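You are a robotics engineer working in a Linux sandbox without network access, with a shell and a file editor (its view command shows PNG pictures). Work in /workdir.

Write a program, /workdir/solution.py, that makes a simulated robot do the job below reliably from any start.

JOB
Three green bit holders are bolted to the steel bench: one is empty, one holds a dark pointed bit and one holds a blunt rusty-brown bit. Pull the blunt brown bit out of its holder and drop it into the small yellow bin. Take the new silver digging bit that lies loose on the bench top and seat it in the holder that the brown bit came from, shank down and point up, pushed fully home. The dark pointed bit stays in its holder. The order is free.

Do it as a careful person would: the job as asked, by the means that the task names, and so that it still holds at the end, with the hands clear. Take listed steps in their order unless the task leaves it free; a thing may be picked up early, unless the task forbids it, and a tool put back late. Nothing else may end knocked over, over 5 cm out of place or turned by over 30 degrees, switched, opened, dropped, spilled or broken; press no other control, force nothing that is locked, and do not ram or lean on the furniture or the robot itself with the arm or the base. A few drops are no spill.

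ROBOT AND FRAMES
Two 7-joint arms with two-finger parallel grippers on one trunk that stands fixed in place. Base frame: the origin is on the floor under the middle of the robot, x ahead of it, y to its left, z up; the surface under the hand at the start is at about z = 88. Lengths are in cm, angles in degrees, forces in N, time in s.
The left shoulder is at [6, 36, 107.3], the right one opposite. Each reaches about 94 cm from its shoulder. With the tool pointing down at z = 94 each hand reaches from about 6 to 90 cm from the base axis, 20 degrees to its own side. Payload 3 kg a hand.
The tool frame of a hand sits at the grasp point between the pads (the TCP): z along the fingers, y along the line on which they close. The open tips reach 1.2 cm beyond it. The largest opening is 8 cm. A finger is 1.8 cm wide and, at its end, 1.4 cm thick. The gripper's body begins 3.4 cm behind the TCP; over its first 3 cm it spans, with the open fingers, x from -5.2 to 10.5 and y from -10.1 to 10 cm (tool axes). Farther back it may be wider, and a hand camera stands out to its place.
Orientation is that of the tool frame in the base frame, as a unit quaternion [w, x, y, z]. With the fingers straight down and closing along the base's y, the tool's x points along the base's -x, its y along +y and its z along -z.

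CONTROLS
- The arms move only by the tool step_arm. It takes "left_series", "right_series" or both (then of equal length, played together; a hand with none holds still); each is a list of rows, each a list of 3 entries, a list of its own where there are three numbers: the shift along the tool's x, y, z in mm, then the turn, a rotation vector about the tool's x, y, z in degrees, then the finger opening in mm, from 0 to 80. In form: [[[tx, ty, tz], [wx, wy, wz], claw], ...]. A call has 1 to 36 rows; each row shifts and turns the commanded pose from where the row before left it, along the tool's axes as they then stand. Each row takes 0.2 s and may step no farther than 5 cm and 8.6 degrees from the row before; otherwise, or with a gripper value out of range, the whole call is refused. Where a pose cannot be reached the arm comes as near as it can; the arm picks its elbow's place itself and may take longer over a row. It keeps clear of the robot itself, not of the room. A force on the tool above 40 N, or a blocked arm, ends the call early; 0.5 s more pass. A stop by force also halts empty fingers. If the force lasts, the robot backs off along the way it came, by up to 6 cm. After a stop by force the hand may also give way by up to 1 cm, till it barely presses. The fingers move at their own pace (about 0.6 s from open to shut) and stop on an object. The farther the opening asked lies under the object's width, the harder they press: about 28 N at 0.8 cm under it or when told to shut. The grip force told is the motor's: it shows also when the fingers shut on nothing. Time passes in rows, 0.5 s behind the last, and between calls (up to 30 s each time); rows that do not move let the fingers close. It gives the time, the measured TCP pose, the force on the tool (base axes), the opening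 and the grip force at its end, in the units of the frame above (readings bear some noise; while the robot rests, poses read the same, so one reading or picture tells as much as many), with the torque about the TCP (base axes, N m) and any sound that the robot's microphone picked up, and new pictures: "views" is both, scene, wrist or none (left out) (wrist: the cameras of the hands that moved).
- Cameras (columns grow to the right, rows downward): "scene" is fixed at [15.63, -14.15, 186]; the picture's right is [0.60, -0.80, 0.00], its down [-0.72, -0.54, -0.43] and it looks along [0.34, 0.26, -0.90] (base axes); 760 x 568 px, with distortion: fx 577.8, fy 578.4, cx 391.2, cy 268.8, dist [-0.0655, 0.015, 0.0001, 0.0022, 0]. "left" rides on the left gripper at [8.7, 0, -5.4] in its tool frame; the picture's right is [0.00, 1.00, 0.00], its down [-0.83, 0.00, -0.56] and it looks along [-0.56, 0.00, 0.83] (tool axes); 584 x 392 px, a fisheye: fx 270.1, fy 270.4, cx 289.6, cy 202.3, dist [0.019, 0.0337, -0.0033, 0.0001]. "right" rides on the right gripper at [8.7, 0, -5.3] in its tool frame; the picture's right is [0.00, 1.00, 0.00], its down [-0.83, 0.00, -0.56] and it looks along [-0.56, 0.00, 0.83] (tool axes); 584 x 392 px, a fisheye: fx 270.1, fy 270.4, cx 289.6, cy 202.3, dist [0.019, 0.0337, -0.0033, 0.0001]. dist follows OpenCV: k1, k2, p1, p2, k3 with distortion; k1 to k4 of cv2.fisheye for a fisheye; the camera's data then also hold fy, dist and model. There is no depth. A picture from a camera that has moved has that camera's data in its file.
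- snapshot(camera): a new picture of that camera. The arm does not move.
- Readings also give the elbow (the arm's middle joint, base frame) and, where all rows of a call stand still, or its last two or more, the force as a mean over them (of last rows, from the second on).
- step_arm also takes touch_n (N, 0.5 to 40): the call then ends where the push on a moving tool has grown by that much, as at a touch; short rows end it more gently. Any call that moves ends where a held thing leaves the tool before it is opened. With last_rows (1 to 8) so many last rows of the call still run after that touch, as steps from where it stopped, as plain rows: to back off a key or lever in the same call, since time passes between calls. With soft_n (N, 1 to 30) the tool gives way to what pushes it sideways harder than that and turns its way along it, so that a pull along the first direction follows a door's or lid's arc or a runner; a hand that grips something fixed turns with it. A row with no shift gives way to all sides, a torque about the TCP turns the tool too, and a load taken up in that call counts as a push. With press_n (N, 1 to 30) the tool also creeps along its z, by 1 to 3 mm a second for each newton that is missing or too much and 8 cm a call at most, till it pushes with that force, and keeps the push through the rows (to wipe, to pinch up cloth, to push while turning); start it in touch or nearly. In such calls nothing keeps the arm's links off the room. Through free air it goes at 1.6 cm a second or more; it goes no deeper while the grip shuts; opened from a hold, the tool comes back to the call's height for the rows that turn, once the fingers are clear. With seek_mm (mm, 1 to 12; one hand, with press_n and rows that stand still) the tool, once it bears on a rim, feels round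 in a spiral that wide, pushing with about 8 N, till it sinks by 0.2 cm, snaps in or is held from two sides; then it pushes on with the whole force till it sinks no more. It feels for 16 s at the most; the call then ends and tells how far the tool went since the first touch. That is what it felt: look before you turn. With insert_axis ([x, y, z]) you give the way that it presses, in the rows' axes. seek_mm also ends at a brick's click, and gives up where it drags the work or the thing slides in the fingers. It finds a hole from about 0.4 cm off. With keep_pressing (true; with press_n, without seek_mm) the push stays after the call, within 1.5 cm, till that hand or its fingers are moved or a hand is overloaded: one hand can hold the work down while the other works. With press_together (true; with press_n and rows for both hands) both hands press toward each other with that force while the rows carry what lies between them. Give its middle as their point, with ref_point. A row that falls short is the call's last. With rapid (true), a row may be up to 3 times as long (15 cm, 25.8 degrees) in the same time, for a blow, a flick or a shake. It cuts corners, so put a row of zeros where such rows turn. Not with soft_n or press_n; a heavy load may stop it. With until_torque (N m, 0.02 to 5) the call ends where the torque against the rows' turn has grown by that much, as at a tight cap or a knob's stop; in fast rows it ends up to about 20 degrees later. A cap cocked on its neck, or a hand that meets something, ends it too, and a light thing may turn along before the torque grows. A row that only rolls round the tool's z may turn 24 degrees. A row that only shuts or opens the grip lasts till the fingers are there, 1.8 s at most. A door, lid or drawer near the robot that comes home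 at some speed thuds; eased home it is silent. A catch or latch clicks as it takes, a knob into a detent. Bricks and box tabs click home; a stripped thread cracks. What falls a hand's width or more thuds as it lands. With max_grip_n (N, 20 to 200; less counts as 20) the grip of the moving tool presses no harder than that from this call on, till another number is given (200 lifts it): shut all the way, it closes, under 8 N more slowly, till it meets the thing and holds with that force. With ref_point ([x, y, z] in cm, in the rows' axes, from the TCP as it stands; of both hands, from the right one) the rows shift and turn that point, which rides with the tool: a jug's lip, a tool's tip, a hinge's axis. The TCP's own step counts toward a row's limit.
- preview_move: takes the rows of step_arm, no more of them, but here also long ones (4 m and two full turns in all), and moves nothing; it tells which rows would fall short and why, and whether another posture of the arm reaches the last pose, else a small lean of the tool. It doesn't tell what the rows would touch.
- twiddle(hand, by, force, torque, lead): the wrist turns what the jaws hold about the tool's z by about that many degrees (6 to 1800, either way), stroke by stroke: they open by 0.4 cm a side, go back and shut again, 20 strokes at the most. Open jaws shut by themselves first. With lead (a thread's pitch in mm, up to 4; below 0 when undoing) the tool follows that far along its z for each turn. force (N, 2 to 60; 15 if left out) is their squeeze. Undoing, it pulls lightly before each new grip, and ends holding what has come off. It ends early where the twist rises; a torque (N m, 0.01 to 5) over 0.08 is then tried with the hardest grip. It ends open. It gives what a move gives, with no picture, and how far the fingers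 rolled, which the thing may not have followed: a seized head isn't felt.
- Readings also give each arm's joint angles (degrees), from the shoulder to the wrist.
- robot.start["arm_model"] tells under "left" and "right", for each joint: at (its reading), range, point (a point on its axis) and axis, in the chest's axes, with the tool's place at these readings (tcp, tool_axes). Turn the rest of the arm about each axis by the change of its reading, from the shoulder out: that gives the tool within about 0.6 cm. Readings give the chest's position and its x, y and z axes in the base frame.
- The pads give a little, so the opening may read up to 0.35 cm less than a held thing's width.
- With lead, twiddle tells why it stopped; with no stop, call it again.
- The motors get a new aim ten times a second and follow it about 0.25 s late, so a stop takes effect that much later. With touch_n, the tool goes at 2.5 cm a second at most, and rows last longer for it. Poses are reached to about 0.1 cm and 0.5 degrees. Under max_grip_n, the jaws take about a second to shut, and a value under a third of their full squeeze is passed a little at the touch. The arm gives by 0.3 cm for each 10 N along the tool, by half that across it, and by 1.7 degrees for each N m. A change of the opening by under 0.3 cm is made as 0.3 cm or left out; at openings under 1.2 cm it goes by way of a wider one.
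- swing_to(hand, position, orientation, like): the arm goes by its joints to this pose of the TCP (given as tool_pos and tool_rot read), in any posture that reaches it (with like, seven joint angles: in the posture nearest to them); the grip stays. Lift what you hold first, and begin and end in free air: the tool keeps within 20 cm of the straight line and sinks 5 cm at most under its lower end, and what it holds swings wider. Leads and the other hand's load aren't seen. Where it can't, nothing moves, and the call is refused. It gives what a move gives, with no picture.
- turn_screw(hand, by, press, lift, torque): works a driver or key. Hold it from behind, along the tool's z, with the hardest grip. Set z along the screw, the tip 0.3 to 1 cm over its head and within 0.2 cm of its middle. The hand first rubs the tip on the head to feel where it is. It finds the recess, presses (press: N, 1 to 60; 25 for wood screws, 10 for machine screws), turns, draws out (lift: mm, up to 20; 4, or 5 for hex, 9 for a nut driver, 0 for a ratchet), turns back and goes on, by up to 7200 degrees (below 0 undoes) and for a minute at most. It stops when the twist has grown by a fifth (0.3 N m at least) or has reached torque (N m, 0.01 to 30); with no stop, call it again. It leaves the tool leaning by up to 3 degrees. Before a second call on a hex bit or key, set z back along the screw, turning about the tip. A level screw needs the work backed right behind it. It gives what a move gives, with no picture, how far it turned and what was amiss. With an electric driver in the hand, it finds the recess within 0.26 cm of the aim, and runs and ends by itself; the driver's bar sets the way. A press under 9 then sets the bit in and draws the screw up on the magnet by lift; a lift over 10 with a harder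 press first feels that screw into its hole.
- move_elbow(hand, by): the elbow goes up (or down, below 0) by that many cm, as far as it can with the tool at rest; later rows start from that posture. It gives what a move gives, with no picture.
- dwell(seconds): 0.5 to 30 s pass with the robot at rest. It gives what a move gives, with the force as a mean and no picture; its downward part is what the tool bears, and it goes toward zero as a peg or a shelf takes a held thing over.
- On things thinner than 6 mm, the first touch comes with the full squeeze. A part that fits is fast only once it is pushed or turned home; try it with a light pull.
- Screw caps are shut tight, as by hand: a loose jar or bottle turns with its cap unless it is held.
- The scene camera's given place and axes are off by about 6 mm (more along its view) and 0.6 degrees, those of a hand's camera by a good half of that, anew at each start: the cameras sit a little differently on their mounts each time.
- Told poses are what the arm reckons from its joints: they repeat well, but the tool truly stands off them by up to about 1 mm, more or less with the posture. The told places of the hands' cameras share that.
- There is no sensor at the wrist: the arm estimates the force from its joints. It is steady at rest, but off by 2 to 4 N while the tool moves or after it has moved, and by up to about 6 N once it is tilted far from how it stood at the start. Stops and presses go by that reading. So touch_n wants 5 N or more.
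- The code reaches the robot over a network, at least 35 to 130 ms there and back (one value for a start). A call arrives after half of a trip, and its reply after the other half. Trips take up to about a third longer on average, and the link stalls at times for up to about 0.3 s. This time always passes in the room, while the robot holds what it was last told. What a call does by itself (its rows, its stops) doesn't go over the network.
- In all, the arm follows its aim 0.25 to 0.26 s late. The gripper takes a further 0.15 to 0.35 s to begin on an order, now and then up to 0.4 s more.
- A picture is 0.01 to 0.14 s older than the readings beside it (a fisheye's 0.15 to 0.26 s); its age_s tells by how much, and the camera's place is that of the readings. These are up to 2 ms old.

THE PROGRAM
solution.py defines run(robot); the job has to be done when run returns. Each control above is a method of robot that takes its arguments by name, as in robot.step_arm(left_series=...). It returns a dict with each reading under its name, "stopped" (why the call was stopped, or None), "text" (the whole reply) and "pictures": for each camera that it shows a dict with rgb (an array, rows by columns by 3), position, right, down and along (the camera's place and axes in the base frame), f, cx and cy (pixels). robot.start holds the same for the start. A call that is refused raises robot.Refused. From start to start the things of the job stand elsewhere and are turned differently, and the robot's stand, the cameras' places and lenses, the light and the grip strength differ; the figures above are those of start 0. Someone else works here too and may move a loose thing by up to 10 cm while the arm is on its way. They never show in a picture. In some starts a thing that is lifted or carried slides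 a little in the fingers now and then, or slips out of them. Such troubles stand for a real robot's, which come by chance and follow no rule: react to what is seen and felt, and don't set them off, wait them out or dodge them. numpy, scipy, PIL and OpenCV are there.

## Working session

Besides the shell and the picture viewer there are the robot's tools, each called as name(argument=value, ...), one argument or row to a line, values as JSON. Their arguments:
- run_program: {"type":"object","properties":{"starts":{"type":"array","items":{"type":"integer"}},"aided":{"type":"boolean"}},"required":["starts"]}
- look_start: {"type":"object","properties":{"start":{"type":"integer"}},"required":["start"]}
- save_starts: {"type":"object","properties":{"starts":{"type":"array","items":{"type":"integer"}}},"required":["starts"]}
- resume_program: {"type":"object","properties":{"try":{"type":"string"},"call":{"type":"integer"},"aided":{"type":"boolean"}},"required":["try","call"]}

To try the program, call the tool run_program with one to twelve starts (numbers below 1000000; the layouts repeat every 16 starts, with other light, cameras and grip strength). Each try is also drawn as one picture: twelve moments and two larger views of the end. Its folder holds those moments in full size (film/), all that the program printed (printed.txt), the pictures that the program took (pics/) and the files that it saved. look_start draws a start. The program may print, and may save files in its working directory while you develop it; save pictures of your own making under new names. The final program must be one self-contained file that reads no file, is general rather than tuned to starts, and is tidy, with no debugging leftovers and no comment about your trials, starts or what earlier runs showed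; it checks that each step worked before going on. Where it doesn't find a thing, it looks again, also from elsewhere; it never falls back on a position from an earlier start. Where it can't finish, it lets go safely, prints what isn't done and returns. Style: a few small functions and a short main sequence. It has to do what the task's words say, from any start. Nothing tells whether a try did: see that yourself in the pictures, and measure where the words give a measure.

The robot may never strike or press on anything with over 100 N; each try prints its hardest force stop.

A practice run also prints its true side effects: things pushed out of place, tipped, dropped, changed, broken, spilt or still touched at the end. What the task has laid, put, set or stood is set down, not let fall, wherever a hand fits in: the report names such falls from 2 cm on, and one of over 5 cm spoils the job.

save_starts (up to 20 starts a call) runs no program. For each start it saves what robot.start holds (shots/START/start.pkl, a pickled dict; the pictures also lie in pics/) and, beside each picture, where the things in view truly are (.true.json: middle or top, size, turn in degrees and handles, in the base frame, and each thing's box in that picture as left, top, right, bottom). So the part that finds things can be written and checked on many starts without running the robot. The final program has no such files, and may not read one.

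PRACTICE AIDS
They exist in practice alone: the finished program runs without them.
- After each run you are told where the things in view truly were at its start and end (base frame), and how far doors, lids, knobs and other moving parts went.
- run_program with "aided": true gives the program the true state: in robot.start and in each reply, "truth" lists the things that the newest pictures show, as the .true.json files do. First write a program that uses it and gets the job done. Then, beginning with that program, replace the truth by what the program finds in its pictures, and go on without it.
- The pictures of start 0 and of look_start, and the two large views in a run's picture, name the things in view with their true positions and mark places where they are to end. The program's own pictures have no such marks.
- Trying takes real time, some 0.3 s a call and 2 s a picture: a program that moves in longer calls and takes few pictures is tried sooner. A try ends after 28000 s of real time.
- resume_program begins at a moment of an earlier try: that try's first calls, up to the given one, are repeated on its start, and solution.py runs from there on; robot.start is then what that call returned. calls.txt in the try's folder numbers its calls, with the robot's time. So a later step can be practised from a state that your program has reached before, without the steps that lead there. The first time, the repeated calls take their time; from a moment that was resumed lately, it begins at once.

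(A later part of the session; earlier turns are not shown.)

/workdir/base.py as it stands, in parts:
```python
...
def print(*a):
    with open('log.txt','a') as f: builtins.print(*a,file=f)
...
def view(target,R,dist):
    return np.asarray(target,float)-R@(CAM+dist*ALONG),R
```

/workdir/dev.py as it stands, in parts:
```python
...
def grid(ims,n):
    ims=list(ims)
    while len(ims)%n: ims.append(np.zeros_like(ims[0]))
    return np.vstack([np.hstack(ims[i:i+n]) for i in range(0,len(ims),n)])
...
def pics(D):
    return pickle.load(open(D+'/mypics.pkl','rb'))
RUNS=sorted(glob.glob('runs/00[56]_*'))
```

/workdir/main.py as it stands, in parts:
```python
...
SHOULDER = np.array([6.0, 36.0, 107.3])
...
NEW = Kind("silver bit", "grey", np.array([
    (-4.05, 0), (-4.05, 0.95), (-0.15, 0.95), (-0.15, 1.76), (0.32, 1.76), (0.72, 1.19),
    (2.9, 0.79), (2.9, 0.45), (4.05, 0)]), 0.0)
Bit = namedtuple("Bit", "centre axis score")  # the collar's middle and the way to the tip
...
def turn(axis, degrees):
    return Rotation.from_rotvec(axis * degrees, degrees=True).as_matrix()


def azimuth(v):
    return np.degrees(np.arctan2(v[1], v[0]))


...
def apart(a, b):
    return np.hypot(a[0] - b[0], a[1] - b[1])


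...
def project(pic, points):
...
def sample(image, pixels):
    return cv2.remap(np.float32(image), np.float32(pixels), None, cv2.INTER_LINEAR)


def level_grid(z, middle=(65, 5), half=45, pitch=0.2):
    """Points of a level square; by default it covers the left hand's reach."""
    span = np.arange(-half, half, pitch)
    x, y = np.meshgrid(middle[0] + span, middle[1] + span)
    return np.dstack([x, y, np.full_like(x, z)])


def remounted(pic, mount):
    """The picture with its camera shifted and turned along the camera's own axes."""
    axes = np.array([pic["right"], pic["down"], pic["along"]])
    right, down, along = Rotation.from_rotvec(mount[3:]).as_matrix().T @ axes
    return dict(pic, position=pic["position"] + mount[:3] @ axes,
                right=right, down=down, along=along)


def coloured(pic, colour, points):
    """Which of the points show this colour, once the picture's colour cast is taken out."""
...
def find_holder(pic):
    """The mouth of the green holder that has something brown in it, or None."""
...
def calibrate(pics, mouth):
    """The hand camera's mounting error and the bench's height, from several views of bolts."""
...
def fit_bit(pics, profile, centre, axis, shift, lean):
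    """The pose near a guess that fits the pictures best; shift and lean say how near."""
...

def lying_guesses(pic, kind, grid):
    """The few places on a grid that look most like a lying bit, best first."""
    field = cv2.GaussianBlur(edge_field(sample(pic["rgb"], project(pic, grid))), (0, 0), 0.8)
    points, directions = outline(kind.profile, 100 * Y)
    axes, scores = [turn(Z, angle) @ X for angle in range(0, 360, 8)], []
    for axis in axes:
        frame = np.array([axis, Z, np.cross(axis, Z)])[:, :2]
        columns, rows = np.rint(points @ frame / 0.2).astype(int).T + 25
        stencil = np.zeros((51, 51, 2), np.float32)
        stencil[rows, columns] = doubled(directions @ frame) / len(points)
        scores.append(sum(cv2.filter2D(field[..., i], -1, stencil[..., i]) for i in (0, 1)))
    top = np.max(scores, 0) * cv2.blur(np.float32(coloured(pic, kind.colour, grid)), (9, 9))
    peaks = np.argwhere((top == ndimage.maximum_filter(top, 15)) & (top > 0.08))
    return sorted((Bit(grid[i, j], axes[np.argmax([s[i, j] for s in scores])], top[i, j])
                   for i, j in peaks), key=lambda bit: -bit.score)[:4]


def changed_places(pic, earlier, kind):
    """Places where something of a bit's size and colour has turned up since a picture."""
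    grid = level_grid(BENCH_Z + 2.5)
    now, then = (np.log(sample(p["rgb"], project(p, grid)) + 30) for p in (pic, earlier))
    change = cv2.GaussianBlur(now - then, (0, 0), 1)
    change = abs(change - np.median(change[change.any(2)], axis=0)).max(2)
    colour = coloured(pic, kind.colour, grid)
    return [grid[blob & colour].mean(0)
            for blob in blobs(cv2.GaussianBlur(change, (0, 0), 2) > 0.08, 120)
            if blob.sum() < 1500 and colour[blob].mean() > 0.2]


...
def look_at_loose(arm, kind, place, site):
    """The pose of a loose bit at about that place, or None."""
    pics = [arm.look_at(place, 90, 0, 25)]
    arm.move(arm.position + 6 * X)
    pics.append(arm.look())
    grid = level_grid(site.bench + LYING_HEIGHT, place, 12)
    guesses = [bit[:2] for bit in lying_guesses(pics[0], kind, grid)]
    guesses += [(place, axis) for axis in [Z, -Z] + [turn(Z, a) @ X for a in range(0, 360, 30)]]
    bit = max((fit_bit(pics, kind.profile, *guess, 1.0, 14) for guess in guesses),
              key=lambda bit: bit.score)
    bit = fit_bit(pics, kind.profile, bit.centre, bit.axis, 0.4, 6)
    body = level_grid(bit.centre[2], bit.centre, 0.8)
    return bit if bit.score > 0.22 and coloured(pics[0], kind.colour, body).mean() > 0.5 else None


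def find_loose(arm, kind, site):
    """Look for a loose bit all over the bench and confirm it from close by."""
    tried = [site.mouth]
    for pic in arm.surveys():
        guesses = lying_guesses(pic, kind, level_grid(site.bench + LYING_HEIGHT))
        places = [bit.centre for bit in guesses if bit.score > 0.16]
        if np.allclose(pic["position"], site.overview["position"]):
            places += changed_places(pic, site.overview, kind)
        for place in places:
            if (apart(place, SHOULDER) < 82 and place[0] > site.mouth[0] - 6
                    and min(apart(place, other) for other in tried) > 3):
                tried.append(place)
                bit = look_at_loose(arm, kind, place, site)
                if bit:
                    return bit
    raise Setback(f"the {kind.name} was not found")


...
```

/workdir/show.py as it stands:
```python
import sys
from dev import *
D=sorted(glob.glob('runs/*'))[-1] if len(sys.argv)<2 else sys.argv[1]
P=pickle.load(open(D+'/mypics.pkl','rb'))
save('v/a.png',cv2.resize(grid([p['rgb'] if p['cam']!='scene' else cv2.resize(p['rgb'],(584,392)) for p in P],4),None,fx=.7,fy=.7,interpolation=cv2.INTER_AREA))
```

```bash
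cd /workdir && python3 - <<'E'
import re
s=open('main.py').read()
a=s.index('def lying_guesses'); b=s.index('def changed_places')
s=s[:a]+'''def lying_guesses(pic, kind, grid):
    """The places on a grid that look like a lying bit, best first."""
    image = np.float32(coloured(pic, kind.colour, grid))
    if kind is NEW:  # on the grey bench, steel shows by its gleam
        light = cv2.GaussianBlur(np.log(view(pic, grid).mean(2) + 10), (0, 0), 0.7)
        disc = cv2.getStructuringElement(cv2.MORPH_ELLIPSE, (15, 15))
        image *= np.interp(cv2.morphologyEx(light, cv2.MORPH_TOPHAT, disc), (0.05, 0.2), (0, 1))
    cells = level_grid(0, (0.1, 0.1), 7.1)
    axes, scores = [turn(Z, angle) @ X for angle in range(0, 360, 10)], []
    for axis in axes:
        radius = np.interp(cells @ axis, *kind.profile.T) * (0.6 if kind is NEW else 1)
        shape = abs(cells @ np.cross(Z, axis)) < radius
        around = ndimage.binary_dilation(shape, iterations=8)
        scores.append(cv2.filter2D(image, -1, np.float32(shape)) / np.sqrt(
            shape.sum() * (cv2.filter2D(image ** 2, -1, np.float32(around)) + 15)))
    top, best = np.max(scores, 0), np.argmax(scores, 0)
    peaks = np.argwhere((top == ndimage.maximum_filter(top, 25)) & (top > 0.6))
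    return sorted((Bit(grid[i, j], axes[best[i, j]], top[i, j]) for i, j in peaks),
                  key=lambda bit: -bit.score)


'''+s[b:]
s=s.replace('''def level_grid(z,''','''def view(pic, points):
    return sample(pic["rgb"], project(pic, points))


def level_grid(z,''')
s=s.replace('''(np.log(sample(p["rgb"], project(p, grid)) + 30) for p in (pic, earlier))''','''np.log(view(pic, grid) + 30), np.log(view(earlier, grid) + 30)''')
open('main.py','w').write(s)
E
cat > t4.py <<'E'
from dev import RUNS,pics,load
from main import *
import time
np.set_printoptions(precision=2,suppress=True,linewidth=220,legacy='1.25')
for D in RUNS:
    P=pics(D); p=P[0]; t=P[13]['truth']['new digging bit']; t0=time.time()
    m,bench=calibrate(P[1:6],find_holder(p))
    W=[remounted(q,m) for q in P[13:16]]
    g=lying_guesses(p,NEW,level_grid(89.6))[0]
    print(D[-3:],round(bench,2),(g.centre-t['centre'])[:2],end=' | ')
    for q in W:
        g2=lying_guesses(q,NEW,level_grid(bench+1.6,g.centre,12)); print([round(float(b.score),2) for b in g2],g2 and ((g2[0].centre-t['centre'])[:2],round(azimuth(g2[0].axis))),end=' ')
    b=fit_bit(W[:2],NEW.profile,g.centre,g.axis,1.,14); b=fit_bit(W[:2],NEW.profile,b.centre,b.axis,.4,6)
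    r=fit_bit(W[:2],NEW.profile,g.centre,-g.axis,1.,14); e=fit_bit(W[:2],NEW.profile,g.centre+[7,0,0],g.axis,1.,14)
    print('\n    ',b.centre-t['centre'],b.axis,round(b.score,2),'rev',round(r.score,2),'empty',round(e.score,2),round(time.time()-t0,1))
E
python3 t4.py
```

```text
rt1 87.74 [-34.   63.7] | [] [] [] [] [] [] 
     [-34.   63.7   0. ] [0. 1. 0.] 0.0 rev 0.0 empty 0.0 2.8
t14 88.17 [-0.6 -0.7] | [0.82, 0.7] (array([ 0.2, -0.5]), 90) [0.81, 0.72, 0.71] (array([ 0.2, -0.5]), 90) [0.76, 0.76, 0.72, 0.6] (array([-7.6, -6.5]), -110) 
     [0.06 0.08 0.14] [0.   1.   0.02] 0.35 rev 0.28 empty 0.13 2.8
rt2 87.72 [ 0.8 -0.3] | [0.84, 0.68] (array([ 0.2, -0.3]), 90) [0.8] (array([ 0.2, -0.5]), 90) [0.76, 0.72, 0.72] (array([ 0.4, -0.7]), -90) 
     [-0.05  0.29  0.31] [0.   1.   0.03] 0.33 rev 0.27 empty 0.14 2.8
rt3 87.97 [ 0.6 -0.1] | [0.84, 0.69, 0.6] (array([ 0.2, -0.3]), 90) [0.81, 0.74, 0.61] (array([ 0.2, -0.5]), 90) [0.78, 0.76, 0.72, 0.71] (array([ 0.4, -0.7]), 90) 
     [-0.05 -0.01 -0.25] [ 0.02  1.   -0.  ] 0.31 rev 0.26 empty 0.13 2.8
t10 88.44 [ 0.2 -0.3] | [0.83, 0.67] (array([ 0.2, -0.5]), 90) [0.79, 0.64] (array([ 0.2, -0.5]), 90) [0.76, 0.74, 0.73] (array([-8.2, -7.5]), -110) 
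     [-0.06 -0.05  0.29] [-0.    1.    0.02] 0.4 rev 0.3 empty 0.13 2.7
t11 88.46 [0.  0.9] | [0.85, 0.65, 0.63] (array([ 0.2, -0.1]), 90) [0.8] (array([ 0.2, -0.3]), 90) [0.77, 0.74, 0.73] (array([ 0.4, -0.3]), -90) 
     [0.01 0.1  0.19] [0.   1.   0.02] 0.37 rev 0.28 empty 0.12 2.6
rt4 87.96 [ 0.  -0.9] | [0.86, 0.63] (array([ 0.2, -0.5]), 90) [0.82, 0.76, 0.68] (array([ 0.2, -0.9]), 90) [0.77, 0.73, 0.72] (array([ 0.4, -0.9]), 90) 
     [-0.01  0.08  0.24] [-0.01  1.    0.01] 0.38 rev 0.3 empty 0.13 2.7
rt5 88.15 [1.6 1.5] | [0.84, 0.68, 0.63] (array([ 0.4, -0.3]), 90) [0.79] (array([ 0.2, -0.5]), 90) [0.77, 0.77, 0.76] (array([10. , -8.7]), -50) 
     [0.06 0.12 0.05] [-0.  1.  0.] 0.37 rev 0.3 empty 0.1 2.7
rt6 88.12 [ 0.4 -1.3] | [0.85, 0.7, 0.63] (array([ 0.4, -0.1]), 90) [0.8, 0.74, 0.71] (array([ 0.2, -0.7]), 90) [0.75, 0.72, 0.72] (array([ 0.4, -0.7]), -90) 
     [0.07 0.3  0.54] [-0.01  1.    0.02] 0.31 rev 0.26 empty 0.12 2.7
rt7 87.83 [ 2.  -1.5] | [0.86, 0.73] (array([ 0. , -0.5]), 90) [0.82, 0.7] (array([ 0.2, -0.7]), 90) [0.76, 0.74, 0.74, 0.61] (array([-7.6, -6.1]), -110) 
     [-0.02  0.02 -0.25] [ 0.    1.   -0.01] 0.35 rev 0.27 empty 0.18 2.8
rt8 88.15 [ 0.6 -1.1] | [0.84, 0.69] (array([ 0.2, -0.3]), 90) [0.76, 0.71] (array([ 0.4, -0.5]), 90) [0.74, 0.74, 0.68] (array([ 0.4, -0.7]), -90) 
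     [0.02 0.25 0.5 ] [-0.    1.    0.02] 0.35 rev 0.26 empty 0.15 2.8
rt9 88.33 [-0.4 -0.3] | [0.85, 0.63] (array([ 0.4, -0.3]), 90) [0.79, 0.75, 0.63] (array([ 0.2, -0.5]), 90) [0.76, 0.75, 0.73] (array([-7.8, -6.7]), -110) 
     [ 0.03 -0.03  0.17] [0.   1.   0.01] 0.28 rev 0.26 empty 0.14 2.5
```

```bash
cd /workdir && python3 - <<'E'
s=open('main.py').read()
a=s.index('    guesses = [bit[:2] for bit in lying_guesses'); b=s.index('    bit = fit_bit(pics, kind.profile, bit.centre, bit.axis, 0.4, 6)')
s=s[:a]+'''    axes = [Z, -Z] + [turn(Z, angle) @ X for angle in range(0, 360, 30)]
    guesses = lying_guesses(pics[0], kind, grid)[:1] + [Bit(place, axis, 0) for axis in axes]
    fits = [fit_bit(pics, kind.profile, guess.centre, guess.axis, 1.0, 14) for guess in guesses]
    bit = fits[np.argmax([fit.score + 0.05 * guess.score for fit, guess in zip(fits, guesses)])]
'''+s[b:]
s=s.replace("if bit.score > 0.16]","if bit.score > 0.72]")
open('main.py','w').write(s)
E
cat main.py hook.py > solution.py
```

```text
(no output)
```

run_program(
  starts=[0],
  aided=true,
)

```text
start 0: the program ran to its end; ended at 169 s after 125 calls; force stops 1, the hardest at 49 N; side effects: riveter crank was changed; picture: runs/007_start0/film.png
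truly, at the start (base frame, cm): first bit holder middle [33.0, 7.0, 90.4], turned 90.0 degrees; blunt digging bit middle [33.0, 7.0, 92.4], turned 90.0 degrees; swarf bin middle [64.7, 21.2, 91.7], turned 171.0 degrees; new digging bit middle [54.0, -13.9, 89.6], turned -180.0 degrees; rivet press crank middle [45.0, -26.9, 110.3], turned to 0.0 degrees (shut 0.0, open 1130.0); rivet press ram middle [45.0, -32.0, 98.0], slid to 0.0 (shut 0.0, open 2.6); hub bearing middle [69.0, -38.0, 93.3], slid to 0.0 (shut 0.0, open 1.5); third tooth nut middle [52.0, 22.0, 94.0], turned to 45.0 degrees (shut -1080.0, open 60.0); joining pin middle [71.0, -20.0, 90.9], slid to 0.0 (shut 0.0, open 1.0); joining link middle [71.0, -20.0, 89.8], turned 90.0 degrees; second tooth nut middle [52.0, 10.0, 94.0], turned to 45.0 degrees (shut -1080.0, open 60.0); idler hub middle [69.0, -38.0, 90.2], turned 90.0 degrees; first tooth nut middle [52.0, -2.0, 94.0], turned to 45.0 degrees (shut -1080.0, open 60.0); part-worn digging bit middle [33.0, 15.5, 93.0], turned 90.0 degrees; new spark plug middle [58.0, 40.0, 90.8], turned 90.0 degrees; arbor press ram middle [52.0, -64.0, 114.2], slid to -0.0 (shut 0.0, open 7.0)
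truly, at the end (base frame, cm): first bit holder middle [33.0, 7.0, 90.4], turned 90.0 degrees; blunt digging bit middle [64.0, 20.6, 91.6], turned 77.0 degrees; swarf bin middle [64.7, 21.2, 91.7], turned 171.0 degrees; new digging bit middle [33.0, 7.0, 93.3], turned 89.0 degrees; arbor press lever middle [44.4, -58.2, 134.4], turned to -0.0 degrees (shut 0.0, open 110.0); rivet press crank middle [47.4, -27.5, 110.3], turned to 28.5 degrees (shut 0.0, open 1130.0); arbor press ram middle [52.0, -64.0, 114.2], slid to -0.0 (shut 0.0, open 7.0)
truly, parts that move: rivet press crank turns from 0 (shut) to 1130 (open) degrees: 0 at the start, 0 to 33.1 on the way, 28.5 at the end; rivet press ram slides from 0 (shut) to 26 (open) mm: 0 at the start, 0 to 0.7 on the way, 0.6 at the end; hub bearing slides from 0 (shut) to 15 (open) mm: 0 at the start, 0 to 0 on the way, 0 at the end; third tooth nut turns from -1080 (shut) to 60 (open) degrees: 45 at the start, 45 to 45 on the way, 45 at the end; joining pin slides from 0 (shut) to 10 (open) mm: 0 at the start, 0 to 0 on the way, 0 at the end; second tooth nut turns from -1080 (shut) to 60 (open) degrees: 45 at the start, 45 to 45 on the way, 45 at the end; first tooth nut turns from -1080 (shut) to 60 (open) degrees: 45 at the start, 45 to 45 on the way, 45 at the end; arbor press ram slides from 0 (shut) to 70 (open) mm: -0 at the start, -0 to -0 on the way, -0 at the end
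Trying again: stopped in row 3 (left hand): the force on the tool passed its limit at 49 N (the readings are from after the stop); the commanded pose is now the measured one.
Done.
```

```bash
cd /workdir && cat runs/007_start0/log.txt | cut -c1-260; python3 show.py
```

```text
1.3   step r 3 {} [62.93, -25.22, 129.99] F [0.1, 0.8, -1.9] w 6.0 q [7, 7, 4, 76, 0, 97, 11] 
4.0   step r 11 {} [31.94, -34.07, 136.05] F [0.1, -0.5, -2.1] w 6.0 q [5, -44, 0, 114, 0, 110, 4] 
6.2   step l 8 {} [32.02, 34.0, 136.04] F [-0.9, -1.4, 0.5] w 6.0 q [6, -44, -1, 114, 0, 110, 5] 
7.3   pic 0 scene
8.4   pic 1 scene
8.4 find_holder [32.52  8.2  92.7 ]
11.6   step l 12 {} [35.36, 8.15, 111.67] F [-0.9, -1.9, 3.2] w 6.0 q [12, -12, 21, 123, 20, 95, 29] 
12.7   pic 2 left
14.1   step l 4 {} [31.74, 8.16, 105.06] F [-2.3, -1.6, -0.5] w 6.0 q [16, -32, 29, 150, 18, 61, 33] 
15.1   step l 2 {} [31.67, 8.24, 101.39] F [-1.3, -1.9, 0.7] w 6.0 q [16, -30, 31, 153, 19, 54, 33] 
16.1   pic 3 left
17.2   step l 2 {} [31.73, 8.18, 105.03] F [-0.6, -1.8, -0.3] w 6.0 q [16, -33, 29, 150, 18, 60, 33] 
20.2   step l 12 {} [32.49, 8.1, 105.01] F [-2.0, -0.2, 1.3] w 6.0 q [29, -22, 21, 142, -3, 70, -42] 
21.2   pic 4 left
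24.3   step l 12 {} [32.21, 8.18, 108.94] F [-2.9, -2.2, -1.0] w 6.0 q [47, -38, 4, 155, -16, 51, -120] 
25.3   pic 5 left
26.6   step l 3 {} [33.42, 8.2, 105.06] F [-1.0, -1.6, 0.3] w 6.0 q [52, -26, -6, 148, -3, 58, -132] 
27.6   step l 2 {} [33.29, 8.25, 101.36] F [-2.2, -0.9, 2.6] w 6.0 q [52, -24, -6, 152, -3, 52, -132] 
28.6   pic 6 left
28.6 calibrate [[ 0.17  0.07 -0.   -0.    0.    0.  ], 88.1127205294738]
28.6 find_holder [32.97  7.03 92.7 ]
28.6 fit_standing Bit([33.    7.04 93.27] [-0. -0.  1.] 0.70) ([33.0, 7.0, 92.4], 90.0, 0)
28.6 measure_site Site([33.    7.04 92.81] 88.11 -0.6) ([33.0, 7.0, 92.4], 90.0, 0)
31.7   pic 7 scene
31.7 find_bin [64.71 21.63 88.  ] ([64.7, 21.2, 91.7], 171.0, 0)
32.9   step l 2 {} [33.3, 8.23, 104.97] F [-1.7, -1.4, 1.4] w 6.0 q [52, -27, -6, 149, -3, 58, -132] 
33.6   step l 1 {} [32.99, 7.01, 105.02] F [-1.3, -2.2, 0.6] w 6.0 q [52, -25, -5, 148, -3, 58, -131] 
34.7   step l 2 {} [32.96, 7.02, 100.34] F [-1.9, -1.9, 1.7] w 6.0 q [52, -21, -6, 152, -3, 49, -132] 
37.6   step l 2 {'touch_n': 10} [33.08, 7.01, 94.5] F [-0.4, 0.5, 1.5] w 6.0 q [52, -14, -6, 155, -2, 39, -132] 
39.9   step l 2 {} [33.08, 7.01, 94.47] F [-1.8, -0.1, 1.6] w 3.21 q [52, -14, -6, 155, -2, 39, -132] 
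42.3   step l 9 {} [33.02, 7.03, 98.91] F [-0.5, -0.7, 0.1] w 3.21 q [52, -20, -5, 153, -2, 47, -132] 
42.3 pull_out None
43.3   step l 2 {} [32.99, 7.09, 104.94] F [0.6, -0.6, -0.9] w 3.21 q [52, -25, -5, 148, -2, 57, -132] 
46.1   step l 11 {} [64.75, 21.5, 106.23] F [-1.7, -0.2, 1.1] w 3.21 q [37, 11, -25, 107, 5, 63, -184] 
47.1   pic 8 left
47.1 find_bin [64.07 20.58 88.  ] ([64.7, 21.2, 91.7], 171.0, 0)
52.5   step l 4 {'touch_n': 10} [64.06, 20.59, 94.73] F [-2.6, -0.4, -1.2] w 3.21 q [38, 19, -24, 115, 10, 48, -186] 
53.9   step l 2 {} [64.06, 20.59, 94.74] F [-2.7, -0.1, -0.1] w 5.49 q [38, 19, -24, 115, 10, 48, -186] 
55.2   step l 4 {} [64.11, 20.57, 104.94] F [-1.3, -2.3, 1.5] w 5.49 q [38, 11, -24, 109, 5, 61, -182] 
56.0   step l 1 {} [64.0, 20.48, 106.02] F [-0.4, -0.6, 0.7] w 5.49 q [38, 10, -24, 108, 5, 63, -183] 
57.1   pic 9 left
57.1 find_bin [64.04 20.49 88.  ] ([64.7, 21.2, 91.7], 171.0, 0)
57.1 lies_in_bin True ([64.0, 20.6, 91.6], 77.0, 0) ([64.7, 21.2, 91.7], 171.0, 0)
58.4   pic 10 scene
58.4 lying_guesses [Bit([ 50.   -27.    89.71] [-0. -1.  0.] 0.80), Bit([ 54.2  -13.    89.71] [0. 1. 0.] 0.80), Bit([56.8  25.4  89.71] [0. 1. 0.] 0.75), Bit([25.4  -6.   89.71] [0. 1. 0.] 0.75), Bit([74.6  40.6  89.71] [ 0.64 -0.77  0.  ] 0.74), Bit([26.   2
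58.4 changed_places []
61.9   step l 9 {} [56.94, -0.57, 105.59] F [-0.1, -0.3, 1.8] w 5.49 q [56, 16, -23, 102, 7, 64, -92] 
63.8   step l 7 {} [50.77, -20.45, 105.0] F [3.2, 30.6, 1.0] w 5.49 q [66, 33, -20, 76, 12, 71, -46] 
64.9   pic 11 left
65.9   step l 2 {} [56.08, -21.32, 105.04] F [-0.1, 5.1, 3.0] w 5.49 q [59, 46, -18, 55, 14, 80, -47] 
67.0   pic 12 left
67.0 lying_guesses [Bit([ 54.4  -15.8   89.71] [-0. -1.  0.] 0.72), Bit([ 54.4  -15.6   89.71] [-0. -1.  0.] 0.72)]
67.0 look_at_loose Bit([ 49.17 -25.22  89.47] [-0.04 -0.51 -0.86] 0.32) ([54.0, -13.9, 89.6], -180.0, 89)
71.5   step l 3 {} [55.39, -21.21, 105.03] F [-1.6, 1.7, 2.2] w 5.49 q [59, 43, -18, 59, 13, 79, -48] stopped in row 3 (left hand): the force on the tool passed its limit at 49 N (the readings are from after the 
71.5 pick_up SETBACK stopped in row 3 (left hand): the force on the tool passed its limit at 49 N (the readings are from after the stop); the commanded pose is now the measured one
72.5   step l 2 {} [55.4, -21.17, 105.05] F [0.4, 3.1, 2.5] w 5.49 q [60, 43, -18, 59, 13, 79, -48] 
75.5   step l 12 {} [33.56, 6.83, 104.98] F [-0.6, -1.7, 1.1] w 5.49 q [64, -25, -16, 147, -9, 58, -127] 
76.3   step l 1 {} [33.79, 7.02, 103.58] F [-1.6, -1.3, 1.6] w 5.49 q [64, -24, -17, 148, -8, 55, -128] 
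77.3   pic 13 left
78.2   step l 1 {} [33.82, 7.03, 105.05] F [-2.6, -1.2, 3.3] w 5.49 q [64, -25, -17, 147, -8, 58, -128] 
81.2   step l 12 {} [33.05, 7.9, 104.94] F [-3.3, 0.1, 1.5] w 5.49 q [48, -26, -2, 149, -1, 57, -43] 
81.9   step l 1 {} [33.06, 7.86, 103.63] F [-0.8, -2.5, 2.6] w 5.49 q [48, -25, -2, 150, -1, 56, -44] 
83.0   pic 14 left
83.0 fit_standing None ([54.0, -13.9, 89.6], -180.0, 89)
84.6   pic 15 scene
84.6 lying_guesses [Bit([ 54.2  -13.    89.71] [0. 1. 0.] 0.80), Bit([56.8  25.4  89.71] [0. 1. 0.] 0.77), Bit([25.4  -6.   89.71] [0. 1. 0.] 0.76), Bit([33.2  43.8  89.71] [-0.98 -0.17  0.  ] 0.73), Bit([25.8   7.4  89.71] [-0.17 -0.98  0.  ] 0.72), Bit([39. 
84.6 changed_places []
86.3   step l 1 {} [32.91, 7.83, 104.92] F [-2.0, -1.8, 1.6] w 5.49 q [48, -26, -2, 149, -1, 58, -44] 
88.7   step l 9 {} [54.22, -7.75, 105.23] F [-2.2, -0.7, 1.2] w 5.49 q [45, 19, -3, 96, 1, 65, -49] 
89.8   pic 16 left
90.8   step l 2 {} [60.15, -7.75, 105.12] F [-2.4, -1.6, 2.7] w 5.49 q [42, 28, -3, 83, 2, 70, -52] 
91.9   pic 17 left
91.9 lying_guesses [Bit([ 54.2  -14.2   89.71] [0. 1. 0.] 0.81)]
91.9 look_at_loose Bit([ 54.03 -13.81  89.68] [ 0.    1.   -0.01] 0.34) ([54.0, -13.9, 89.6], -180.0, 89)
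96.8   step l 3 {} [53.95, -13.86, 104.99] F [-1.8, -1.5, 1.6] w 5.49 q [49, 27, -4, 84, 2, 69, -45] 
97.8   step l 2 {} [54.12, -13.72, 100.72] F [-1.1, -0.7, 0.8] w 5.49 q [48, 29, -3, 88, 2, 64, -45] 
98.9   pic 18 left
102.3   step l 3 {'touch_n': 9} [54.04, -13.8, 93.74] F [-3.5, -1.3, 0.9] w 5.49 q [48, 33, -2, 92, 1, 55, -45] 
103.4   pic 19 left
106.0   step l 2 {'touch_n': 9} [53.93, -13.83, 89.58] F [-2.5, -1.3, 0.1] w 5.49 q [48, 36, -2, 93, 1, 51, -44] 
107.3   step l 2 {} [53.94, -13.86, 89.71] F [-2.8, -2.9, -0.5] w 3.51 q [48, 36, -2, 93, 1, 51, -44] 
108.5   step l 3 {} [53.99, -13.85, 93.63] F [-3.6, -1.8, -2.4] w 3.51 q [48, 33, -2, 92, 1, 56, -44] 
108.5 pick_up Bit([0.04 0.   0.1 ] [ 1.   -0.    0.01] 0.41) ([54.0, -13.9, 93.5], -180.0, 89)
110.0   step l 4 {} [53.99, -13.87, 105.0] F [-1.6, -2.3, 0.2] w 3.51 q [49, 27, -4, 84, 2, 69, -44] 
113.8   step l 16 {} [33.04, 7.1, 105.11] F [-4.7, -3.4, -5.2] w 3.51 q [70, -21, 5, 167, -102, 80, -32] 
114.8   step l 2 {} [32.85, 7.09, 100.85] F [-6.4, -2.7, -4.3] w 3.51 q [69, -11, 7, 166, -103, 83, -24] 
115.8   pic 20 left
115.8 look_in_hand Bit([0.02 0.04 0.15] [ 1.    0.01 -0.  ] 0.46) true in tool [-0.05  0.03  0.16] (89.0, 1)
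117.5   step l 3 {} [32.91, 7.06, 98.37] F [-8.1, -5.2, -3.7] w 3.51 q [69, -6, 7, 165, -103, 84, -20] 
118.5   pic 21 left
118.5 look_in_hand Bit([-0.   -0.01  0.16] [1. 0. 0.] 0.44) true in tool [ 0.01 -0.03  0.09] (89.0, 1)
119.8   step l 1 {} [32.81, 7.03, 97.47] F [-7.1, -4.1, -3.7] w 3.51 q [69, -4, 8, 164, -103, 85, -18] 
122.1   step l 9 {'touch_n': 8} [32.83, 7.01, 95.18] F [-5.5, -2.5, -0.9] w 3.51 q [69, 2, 8, 163, -103, 87, -14] 
123.2   pic 22 left
123.2 look_in_hand Bit([0.03 0.   0.2 ] [ 1.    0.   -0.01] 0.42) true in tool [-0.03  0.01  0.17] (89.0, 0)
125.0   step l 2 {} [32.84, 7.01, 95.07] F [-5.7, -3.0, -4.1] w 5.52 q [69, 2, 8, 163, -103, 87, -14] 
125.0 insert None ([33.0, 7.0, 95.1], 89.0, 0)
126.4   step l 4 {} [32.81, 7.04, 105.01] F [-5.6, -4.1, -3.6] w 5.52 q [68, -21, 8, 167, -102, 79, -32] 
129.4   step l 12 {} [33.75, 7.03, 105.01] F [-1.4, -0.5, 1.5] w 5.52 q [88, -32, -39, 146, -23, 60, -117] 
130.1   step l 1 {} [33.92, 7.02, 103.49] F [-2.9, -1.3, 0.8] w 5.52 q [88, -30, -40, 147, -22, 59, -117] 
131.2   pic 23 left
132.1   step l 1 {} [33.91, 7.03, 104.99] F [-2.4, -1.9, -0.5] w 5.52 q [88, -31, -39, 146, -22, 61, -117] 
135.0   step l 12 {} [32.96, 7.89, 105.0] F [-1.6, -2.2, 1.6] w 5.52 q [70, -29, -23, 149, -12, 59, -34] 
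135.8   step l 1 {} [33.05, 7.86, 103.52] F [-2.3, -2.0, 0.0] w 5.52 q [70, -27, -23, 150, -12, 56, -34] 
136.9   pic 24 left
136.9 fit_standing Bit([32.99  7.05 94.97] [-0.01 -0.01  1.  ] 0.50) ([33.0, 7.0, 95.1], 89.0, 0)
138.2   step l 1 {} [33.07, 7.88, 105.03] F [-1.8, -1.0, 0.1] w 5.52 q [70, -28, -23, 148, -12, 59, -34] 
139.0   step l 1 {} [32.33, 6.97, 104.92] F [-1.9, 0.1, 0.6] w 5.52 q [70, -28, -22, 148, -12, 58, -33] 
139.8   step l 1 {} [32.4, 7.16, 102.73] F [-1.3, -1.0, -0.8] w 5.52 q [70, -26, -22, 150, -12, 55, -34] 
141.2   step l 1 {} [32.41, 7.13, 102.74] F [-2.1, 0.5, -0.4] w 0.0 q [70, -26, -22, 150, -12, 55, -34] 
148.9   step l 36 {'touch_n': 31} [32.51, 6.98, 98.63] F [-3.8, 1.3, 21.7] w 0.0 q [70, -22, -23, 154, -11, 47, -34] 
150.1   step l 3 {'touch_n': 31} [32.51, 6.96, 98.63] F [-5.9, 3.9, 31.5] w 0.0 q [70, -22, -23, 154, -11, 46, -34] 
151.1   step l 2 {} [32.35, 7.15, 101.35] F [-2.8, -1.4, 0.0] w 0.0 q [71, -25, -23, 152, -12, 52, -33] 
152.7   step l 2 {} [32.35, 7.16, 101.33] F [-2.7, -1.6, 0.2] w 5.46 q [71, -25, -23, 152, -12, 52, -33] 
153.6   step l 2 {} [32.33, 7.17, 105.1] F [-1.1, -2.9, 0.9] w 5.46 q [70, -28, -22, 148, -12, 59, -33] 
156.6   step l 12 {} [33.84, 6.99, 104.95] F [-3.5, -1.9, -0.3] w 5.46 q [88, -31, -39, 146, -22, 61, -117] 
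157.4   step l 1 {} [33.8, 7.09, 103.47] F [-1.7, -0.5, 2.2] w 5.46 q [88, -30, -40, 148, -22, 58, -117] 
158.4   pic 25 left
159.3   step l 1 {} [33.8, 7.06, 105.08] F [-2.8, -0.9, 1.3] w 5.46 q [87, -31, -39, 146, -22, 61, -117] 
162.3   step l 12 {} [33.05, 7.83, 104.87] F [-3.2, -1.1, -1.4] w 5.46 q [69, -28, -22, 149, -12, 58, -34] 
163.0   step l 1 {} [33.03, 7.88, 103.47] F [0.1, -1.6, 1.7] w 5.46 q [69, -27, -23, 150, -12, 57, -35] 
164.1   pic 26 left
164.1 fit_standing Bit([32.99  7.03 93.2 ] [-0.   -0.01  1.  ] 0.50) ([33.0, 7.0, 93.3], 89.0, 0)
164.1 press_home None ([33.0, 7.0, 93.3], 89.0, 0)
165.5   step l 1 {} [33.0, 7.88, 105.03] F [-1.1, -0.3, 3.1] w 5.46 q [69, -28, -22, 148, -12, 59, -35] 
168.7   step l 13 {} [31.99, 34.08, 135.91] F [-2.2, -1.6, 0.4] w 5.46 q [35, -47, -14, 114, -11, 112, 21] 
```

View /workdir/runs/007_start0/film.png

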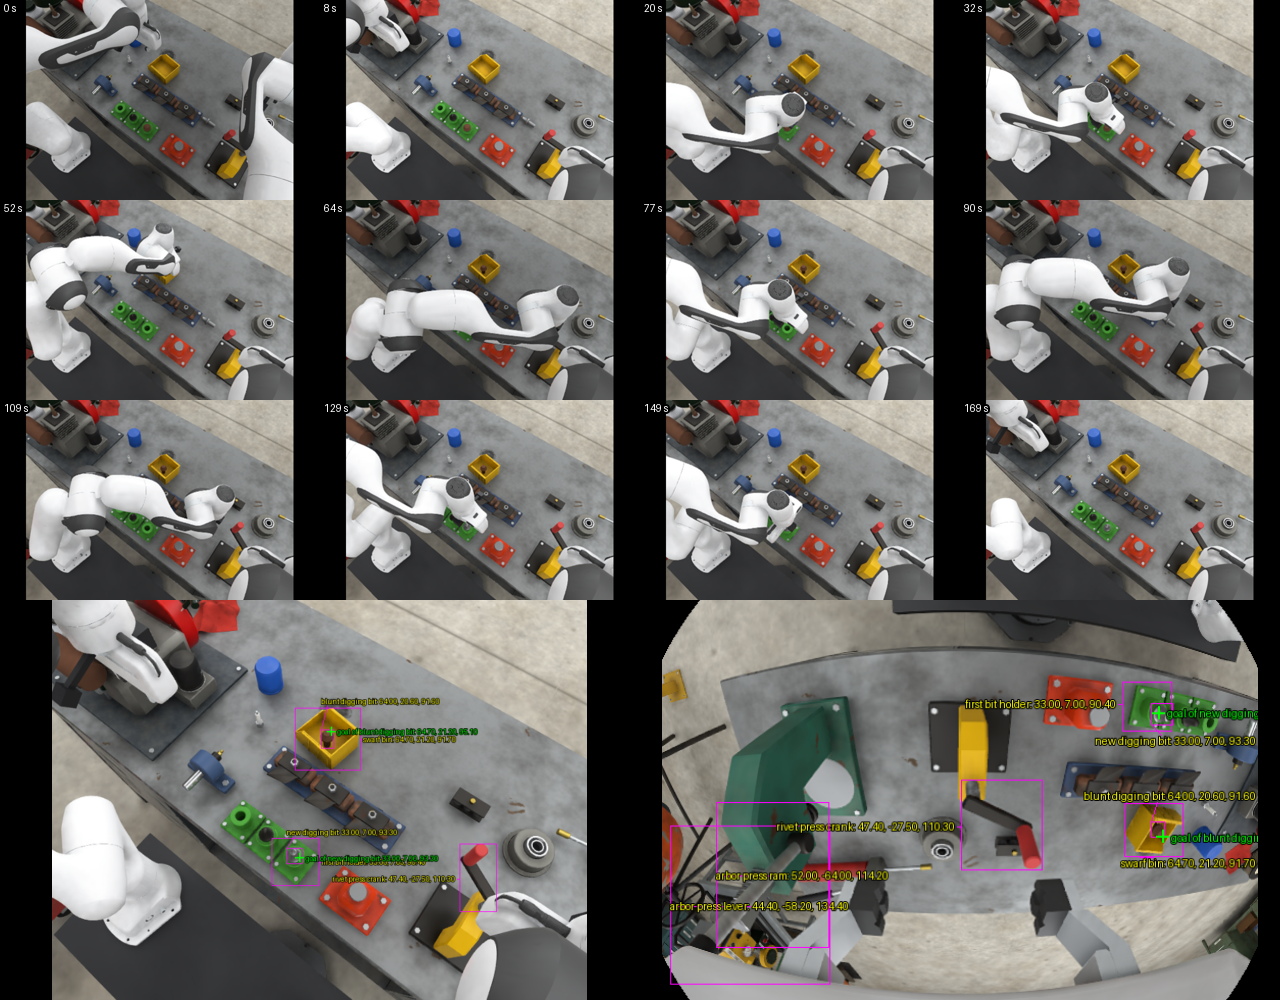

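View /workdir/v/a.png

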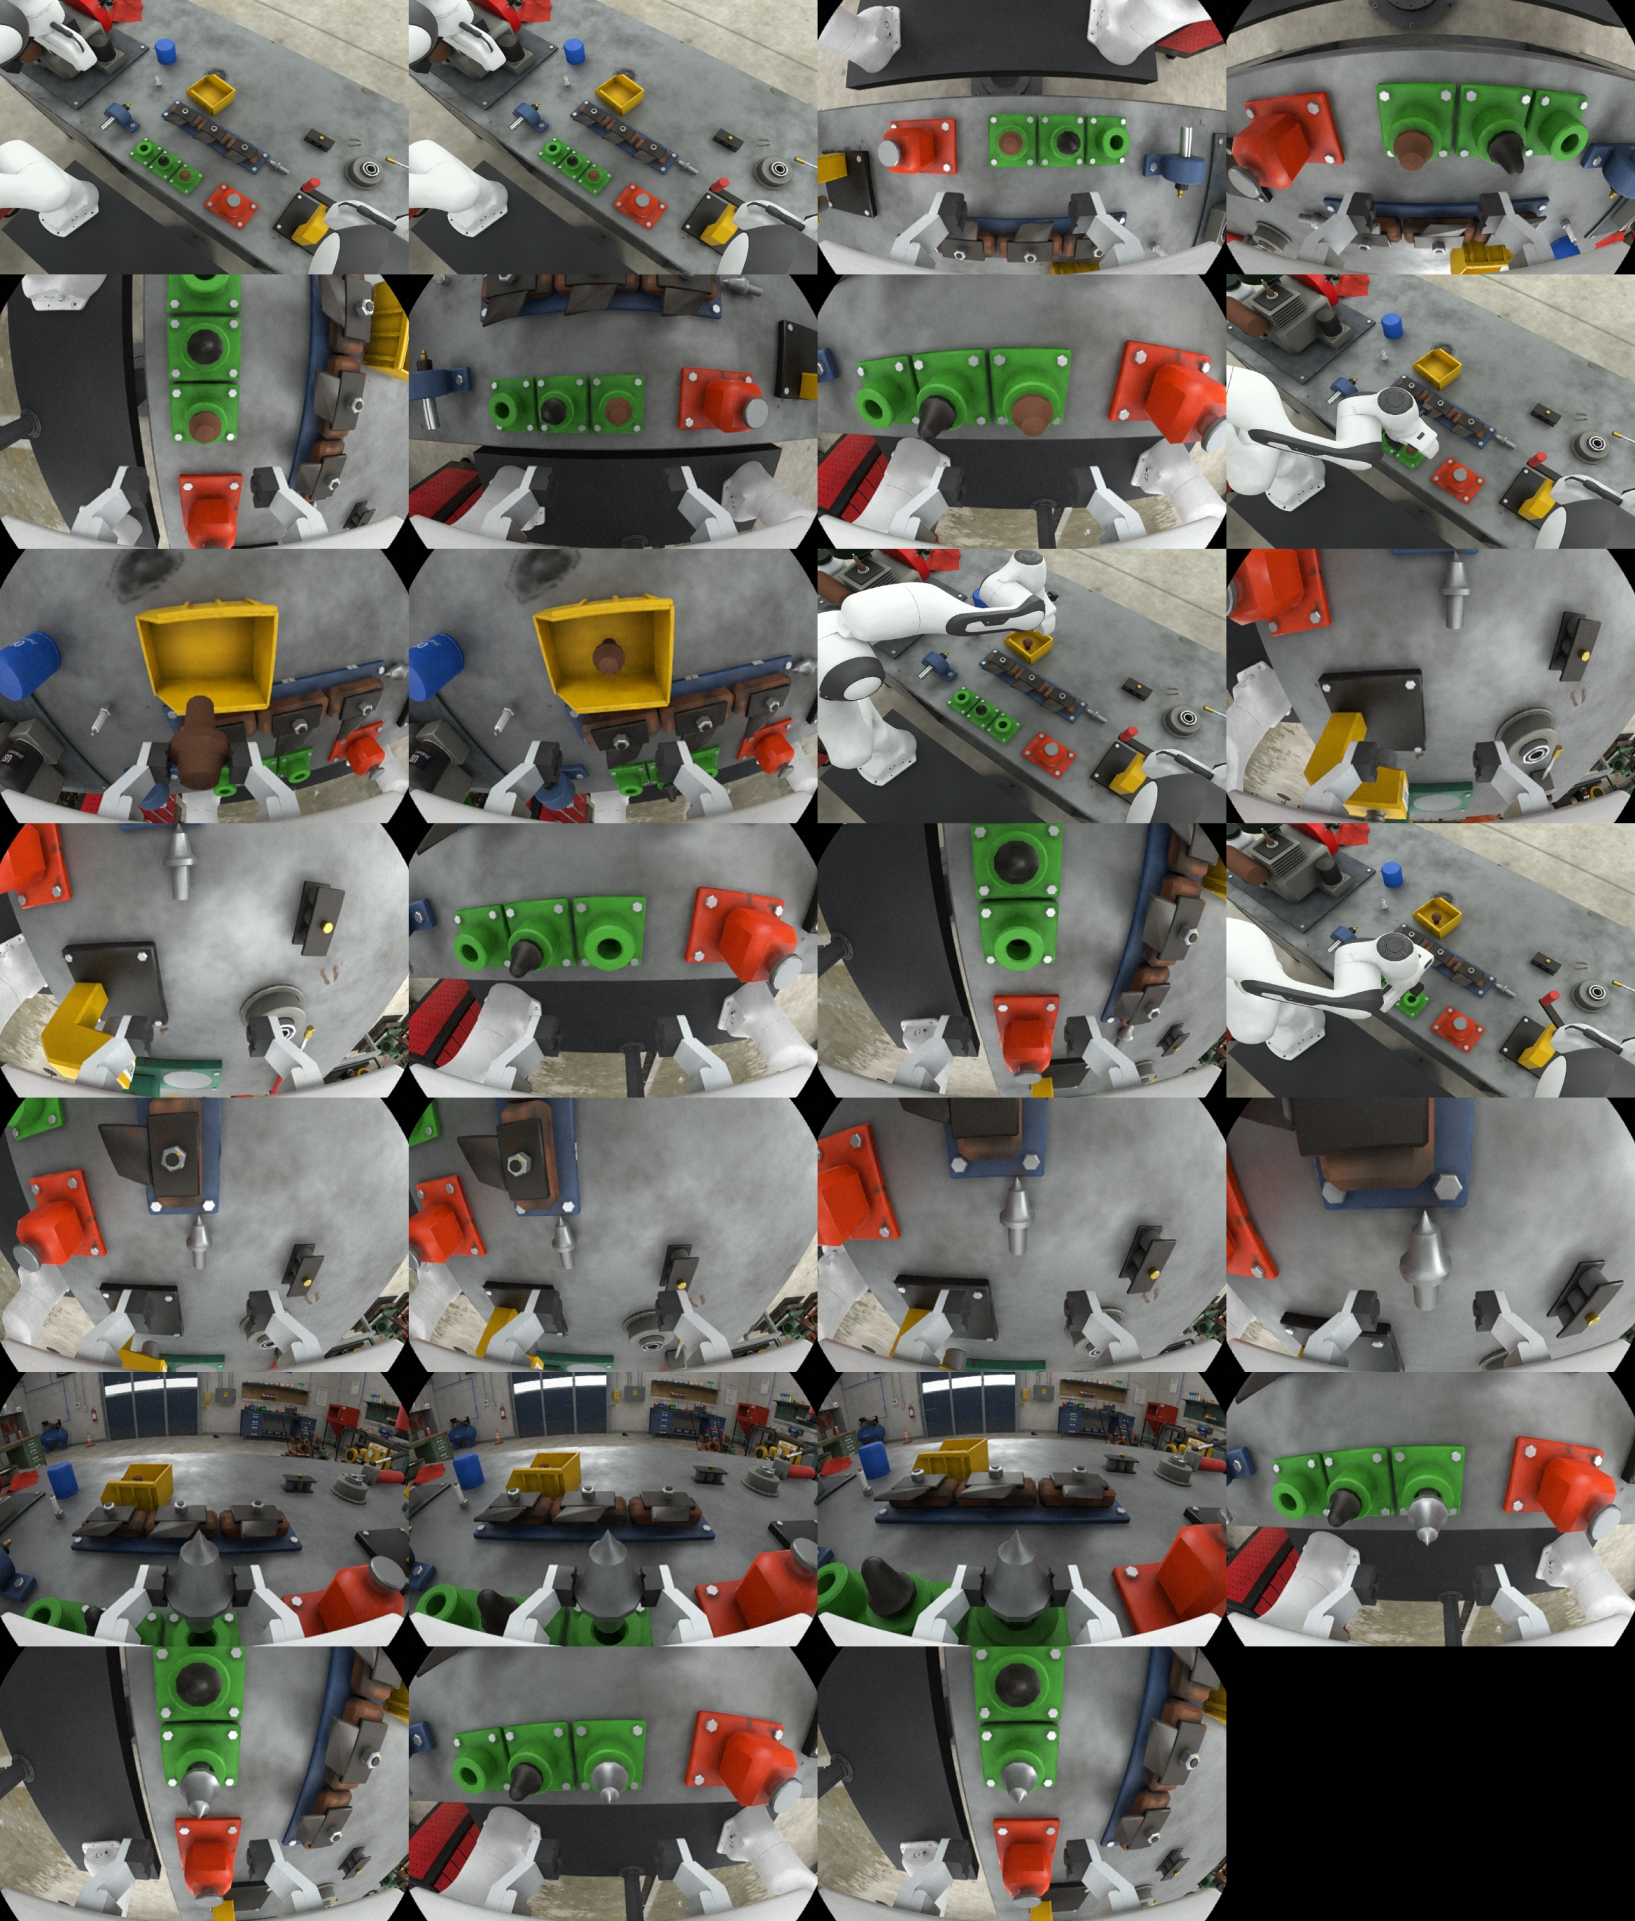

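```bash
cd /workdir && cat > t5.py <<'E'
from dev import RUNS,pics,load,save,grid as G
from main import *
import sys,time,itertools
from multiprocessing import Pool
np.set_printoptions(precision=2,suppress=True,linewidth=220,legacy='1.25')
def guesses(pic,kind,grid,S,C,lo,D=8,W=.6,K=.15):
    image=np.float32(coloured(pic,kind.colour,grid)); other=0
    g=view(pic,grid).mean(2)
    L=cv2.GaussianBlur(np.log(g+10),(0,0),.7)
    op=cv2.morphologyEx(L,cv2.MORPH_OPEN,cv2.getStructuringElement(cv2.MORPH_ELLIPSE,(15,15)))
    bare=image*(abs(L-np.median(L[image>0]))<.4)
    if S: op=np.maximum(op,cv2.GaussianBlur(L*image,(0,0),S)/(cv2.GaussianBlur(image,(0,0),S)+1e-6))
    other=C*(1-bare)
    image*=np.clip((L-op-lo)/K,0,1)
    other=other*(1-image)
    cells=level_grid(0,(0,0),7.1)+[.1,.1,0]
    axes=[turn(Z,a)@X for a in range(0,360,10)]; scores=[]
    for axis in axes:
        shape=abs(cells@np.cross(Z,axis))<W*np.interp(cells@axis,*kind.profile.T)
        win=np.float32(ndimage.binary_dilation(shape,iterations=D))
        scores.append(cv2.filter2D(image,-1,np.float32(shape))/np.sqrt(shape.sum()*(cv2.filter2D(image**2+other,-1,win)+15)))
    top=np.max(scores,0)
    peaks = np.argwhere((top == ndimage.maximum_filter(top, 25)) & (top > 0.08))
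    return sorted((Bit(grid[i, j], axes[np.argmax([s[i, j] for s in scores])], top[i, j]) for i, j in peaks), key=lambda bit: -bit.score)[:24]
data=[(pics(D)[0],pics(D)[1]['truth']['new digging bit']) for D in RUNS]
P=pics('runs/007_start0'); data+=[(P[i],P[0]['truth']['new digging bit']) for i in (0,7,10,15)]
def one(a):
    out=[]
    for p,t in data:
        gs=guesses(p,NEW,level_grid(89.6),*a)
        ok=[b for b in gs if apart(b.centre,t['centre'])<3.5]; bad=[b for b in gs if apart(b.centre,t['centre'])>=3.5 and b.centre[0]>t['centre'][0]-26 and apart(b.centre,SHOULDER)<85]
        out.append((ok[0].score if ok else 0,bad[0].score,ok[0].axis[1]>.9 if ok else 0,*bad[0].centre[:2]))
    o=np.array(out); return (a,'true',o[:,0].min().round(2),o[:,0].mean().round(2),'false',o[:,1].max().round(2),o[:,1].mean().round(2),'margin',(o[:,0]-o[:,1]).min().round(2),'dir',o[:,2].sum(),o[np.argsort(-o[:,1])][:4,3:].round().tolist())
if __name__=='__main__':
  cv2.setNumThreads(1)
  for r in Pool(4).map(one,list(itertools.product((6,12),(0,.15),(0,.03,.06)))): print(*r)
E
nproc; python3 t5.py
```

```text
2
(6, 0, 0) true 0.79 0.84 false 0.8 0.73 margin 0.03 dir 16.0 [[30.0, 50.0], [38.0, 42.0], [38.0, 40.0], [76.0, 40.0]]
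(6, 0, 0.03) true 0.76 0.82 false 0.83 0.73 margin -0.03 dir 16.0 [[30.0, 50.0], [38.0, 42.0], [74.0, 41.0], [40.0, 40.0]]
(6, 0, 0.06) true 0.73 0.78 false 0.81 0.72 margin -0.04 dir 16.0 [[30.0, 50.0], [46.0, 38.0], [74.0, 41.0], [40.0, 40.0]]
(6, 0.15, 0) true 0.7 0.76 false 0.76 0.69 margin -0.02 dir 16.0 [[30.0, 50.0], [75.0, 41.0], [46.0, 38.0], [50.0, 48.0]]
(6, 0.15, 0.03) true 0.66 0.73 false 0.75 0.68 margin -0.07 dir 16.0 [[46.0, 38.0], [30.0, 50.0], [74.0, 41.0], [50.0, 48.0]]
(6, 0.15, 0.06) true 0.61 0.7 false 0.77 0.67 margin -0.12 dir 15.0 [[46.0, 38.0], [72.0, 44.0], [50.0, 48.0], [38.0, 40.0]]
(12, 0, 0) true 0.79 0.85 false 0.79 0.74 margin 0.04 dir 16.0 [[30.0, 50.0], [64.0, 38.0], [39.0, 42.0], [34.0, 41.0]]
(12, 0, 0.03) true 0.77 0.84 false 0.82 0.74 margin 0.01 dir 16.0 [[30.0, 50.0], [64.0, 38.0], [38.0, 42.0], [34.0, 41.0]]
(12, 0, 0.06) true 0.75 0.81 false 0.81 0.73 margin -0.01 dir 16.0 [[30.0, 50.0], [64.0, 38.0], [38.0, 42.0], [38.0, 40.0]]
(12, 0.15, 0) true 0.71 0.78 false 0.75 0.7 margin 0.01 dir 16.0 [[30.0, 50.0], [64.0, 38.0], [32.0, 47.0], [43.0, 14.0]]
(12, 0.15, 0.03) true 0.69 0.76 false 0.74 0.7 margin -0.03 dir 16.0 [[30.0, 50.0], [64.0, 38.0], [50.0, 48.0], [38.0, 42.0]]
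(12, 0.15, 0.06) true 0.66 0.72 false 0.74 0.69 margin -0.08 dir 16.0 [[74.0, 41.0], [50.0, 48.0], [46.0, 38.0], [38.0, 42.0]]
```

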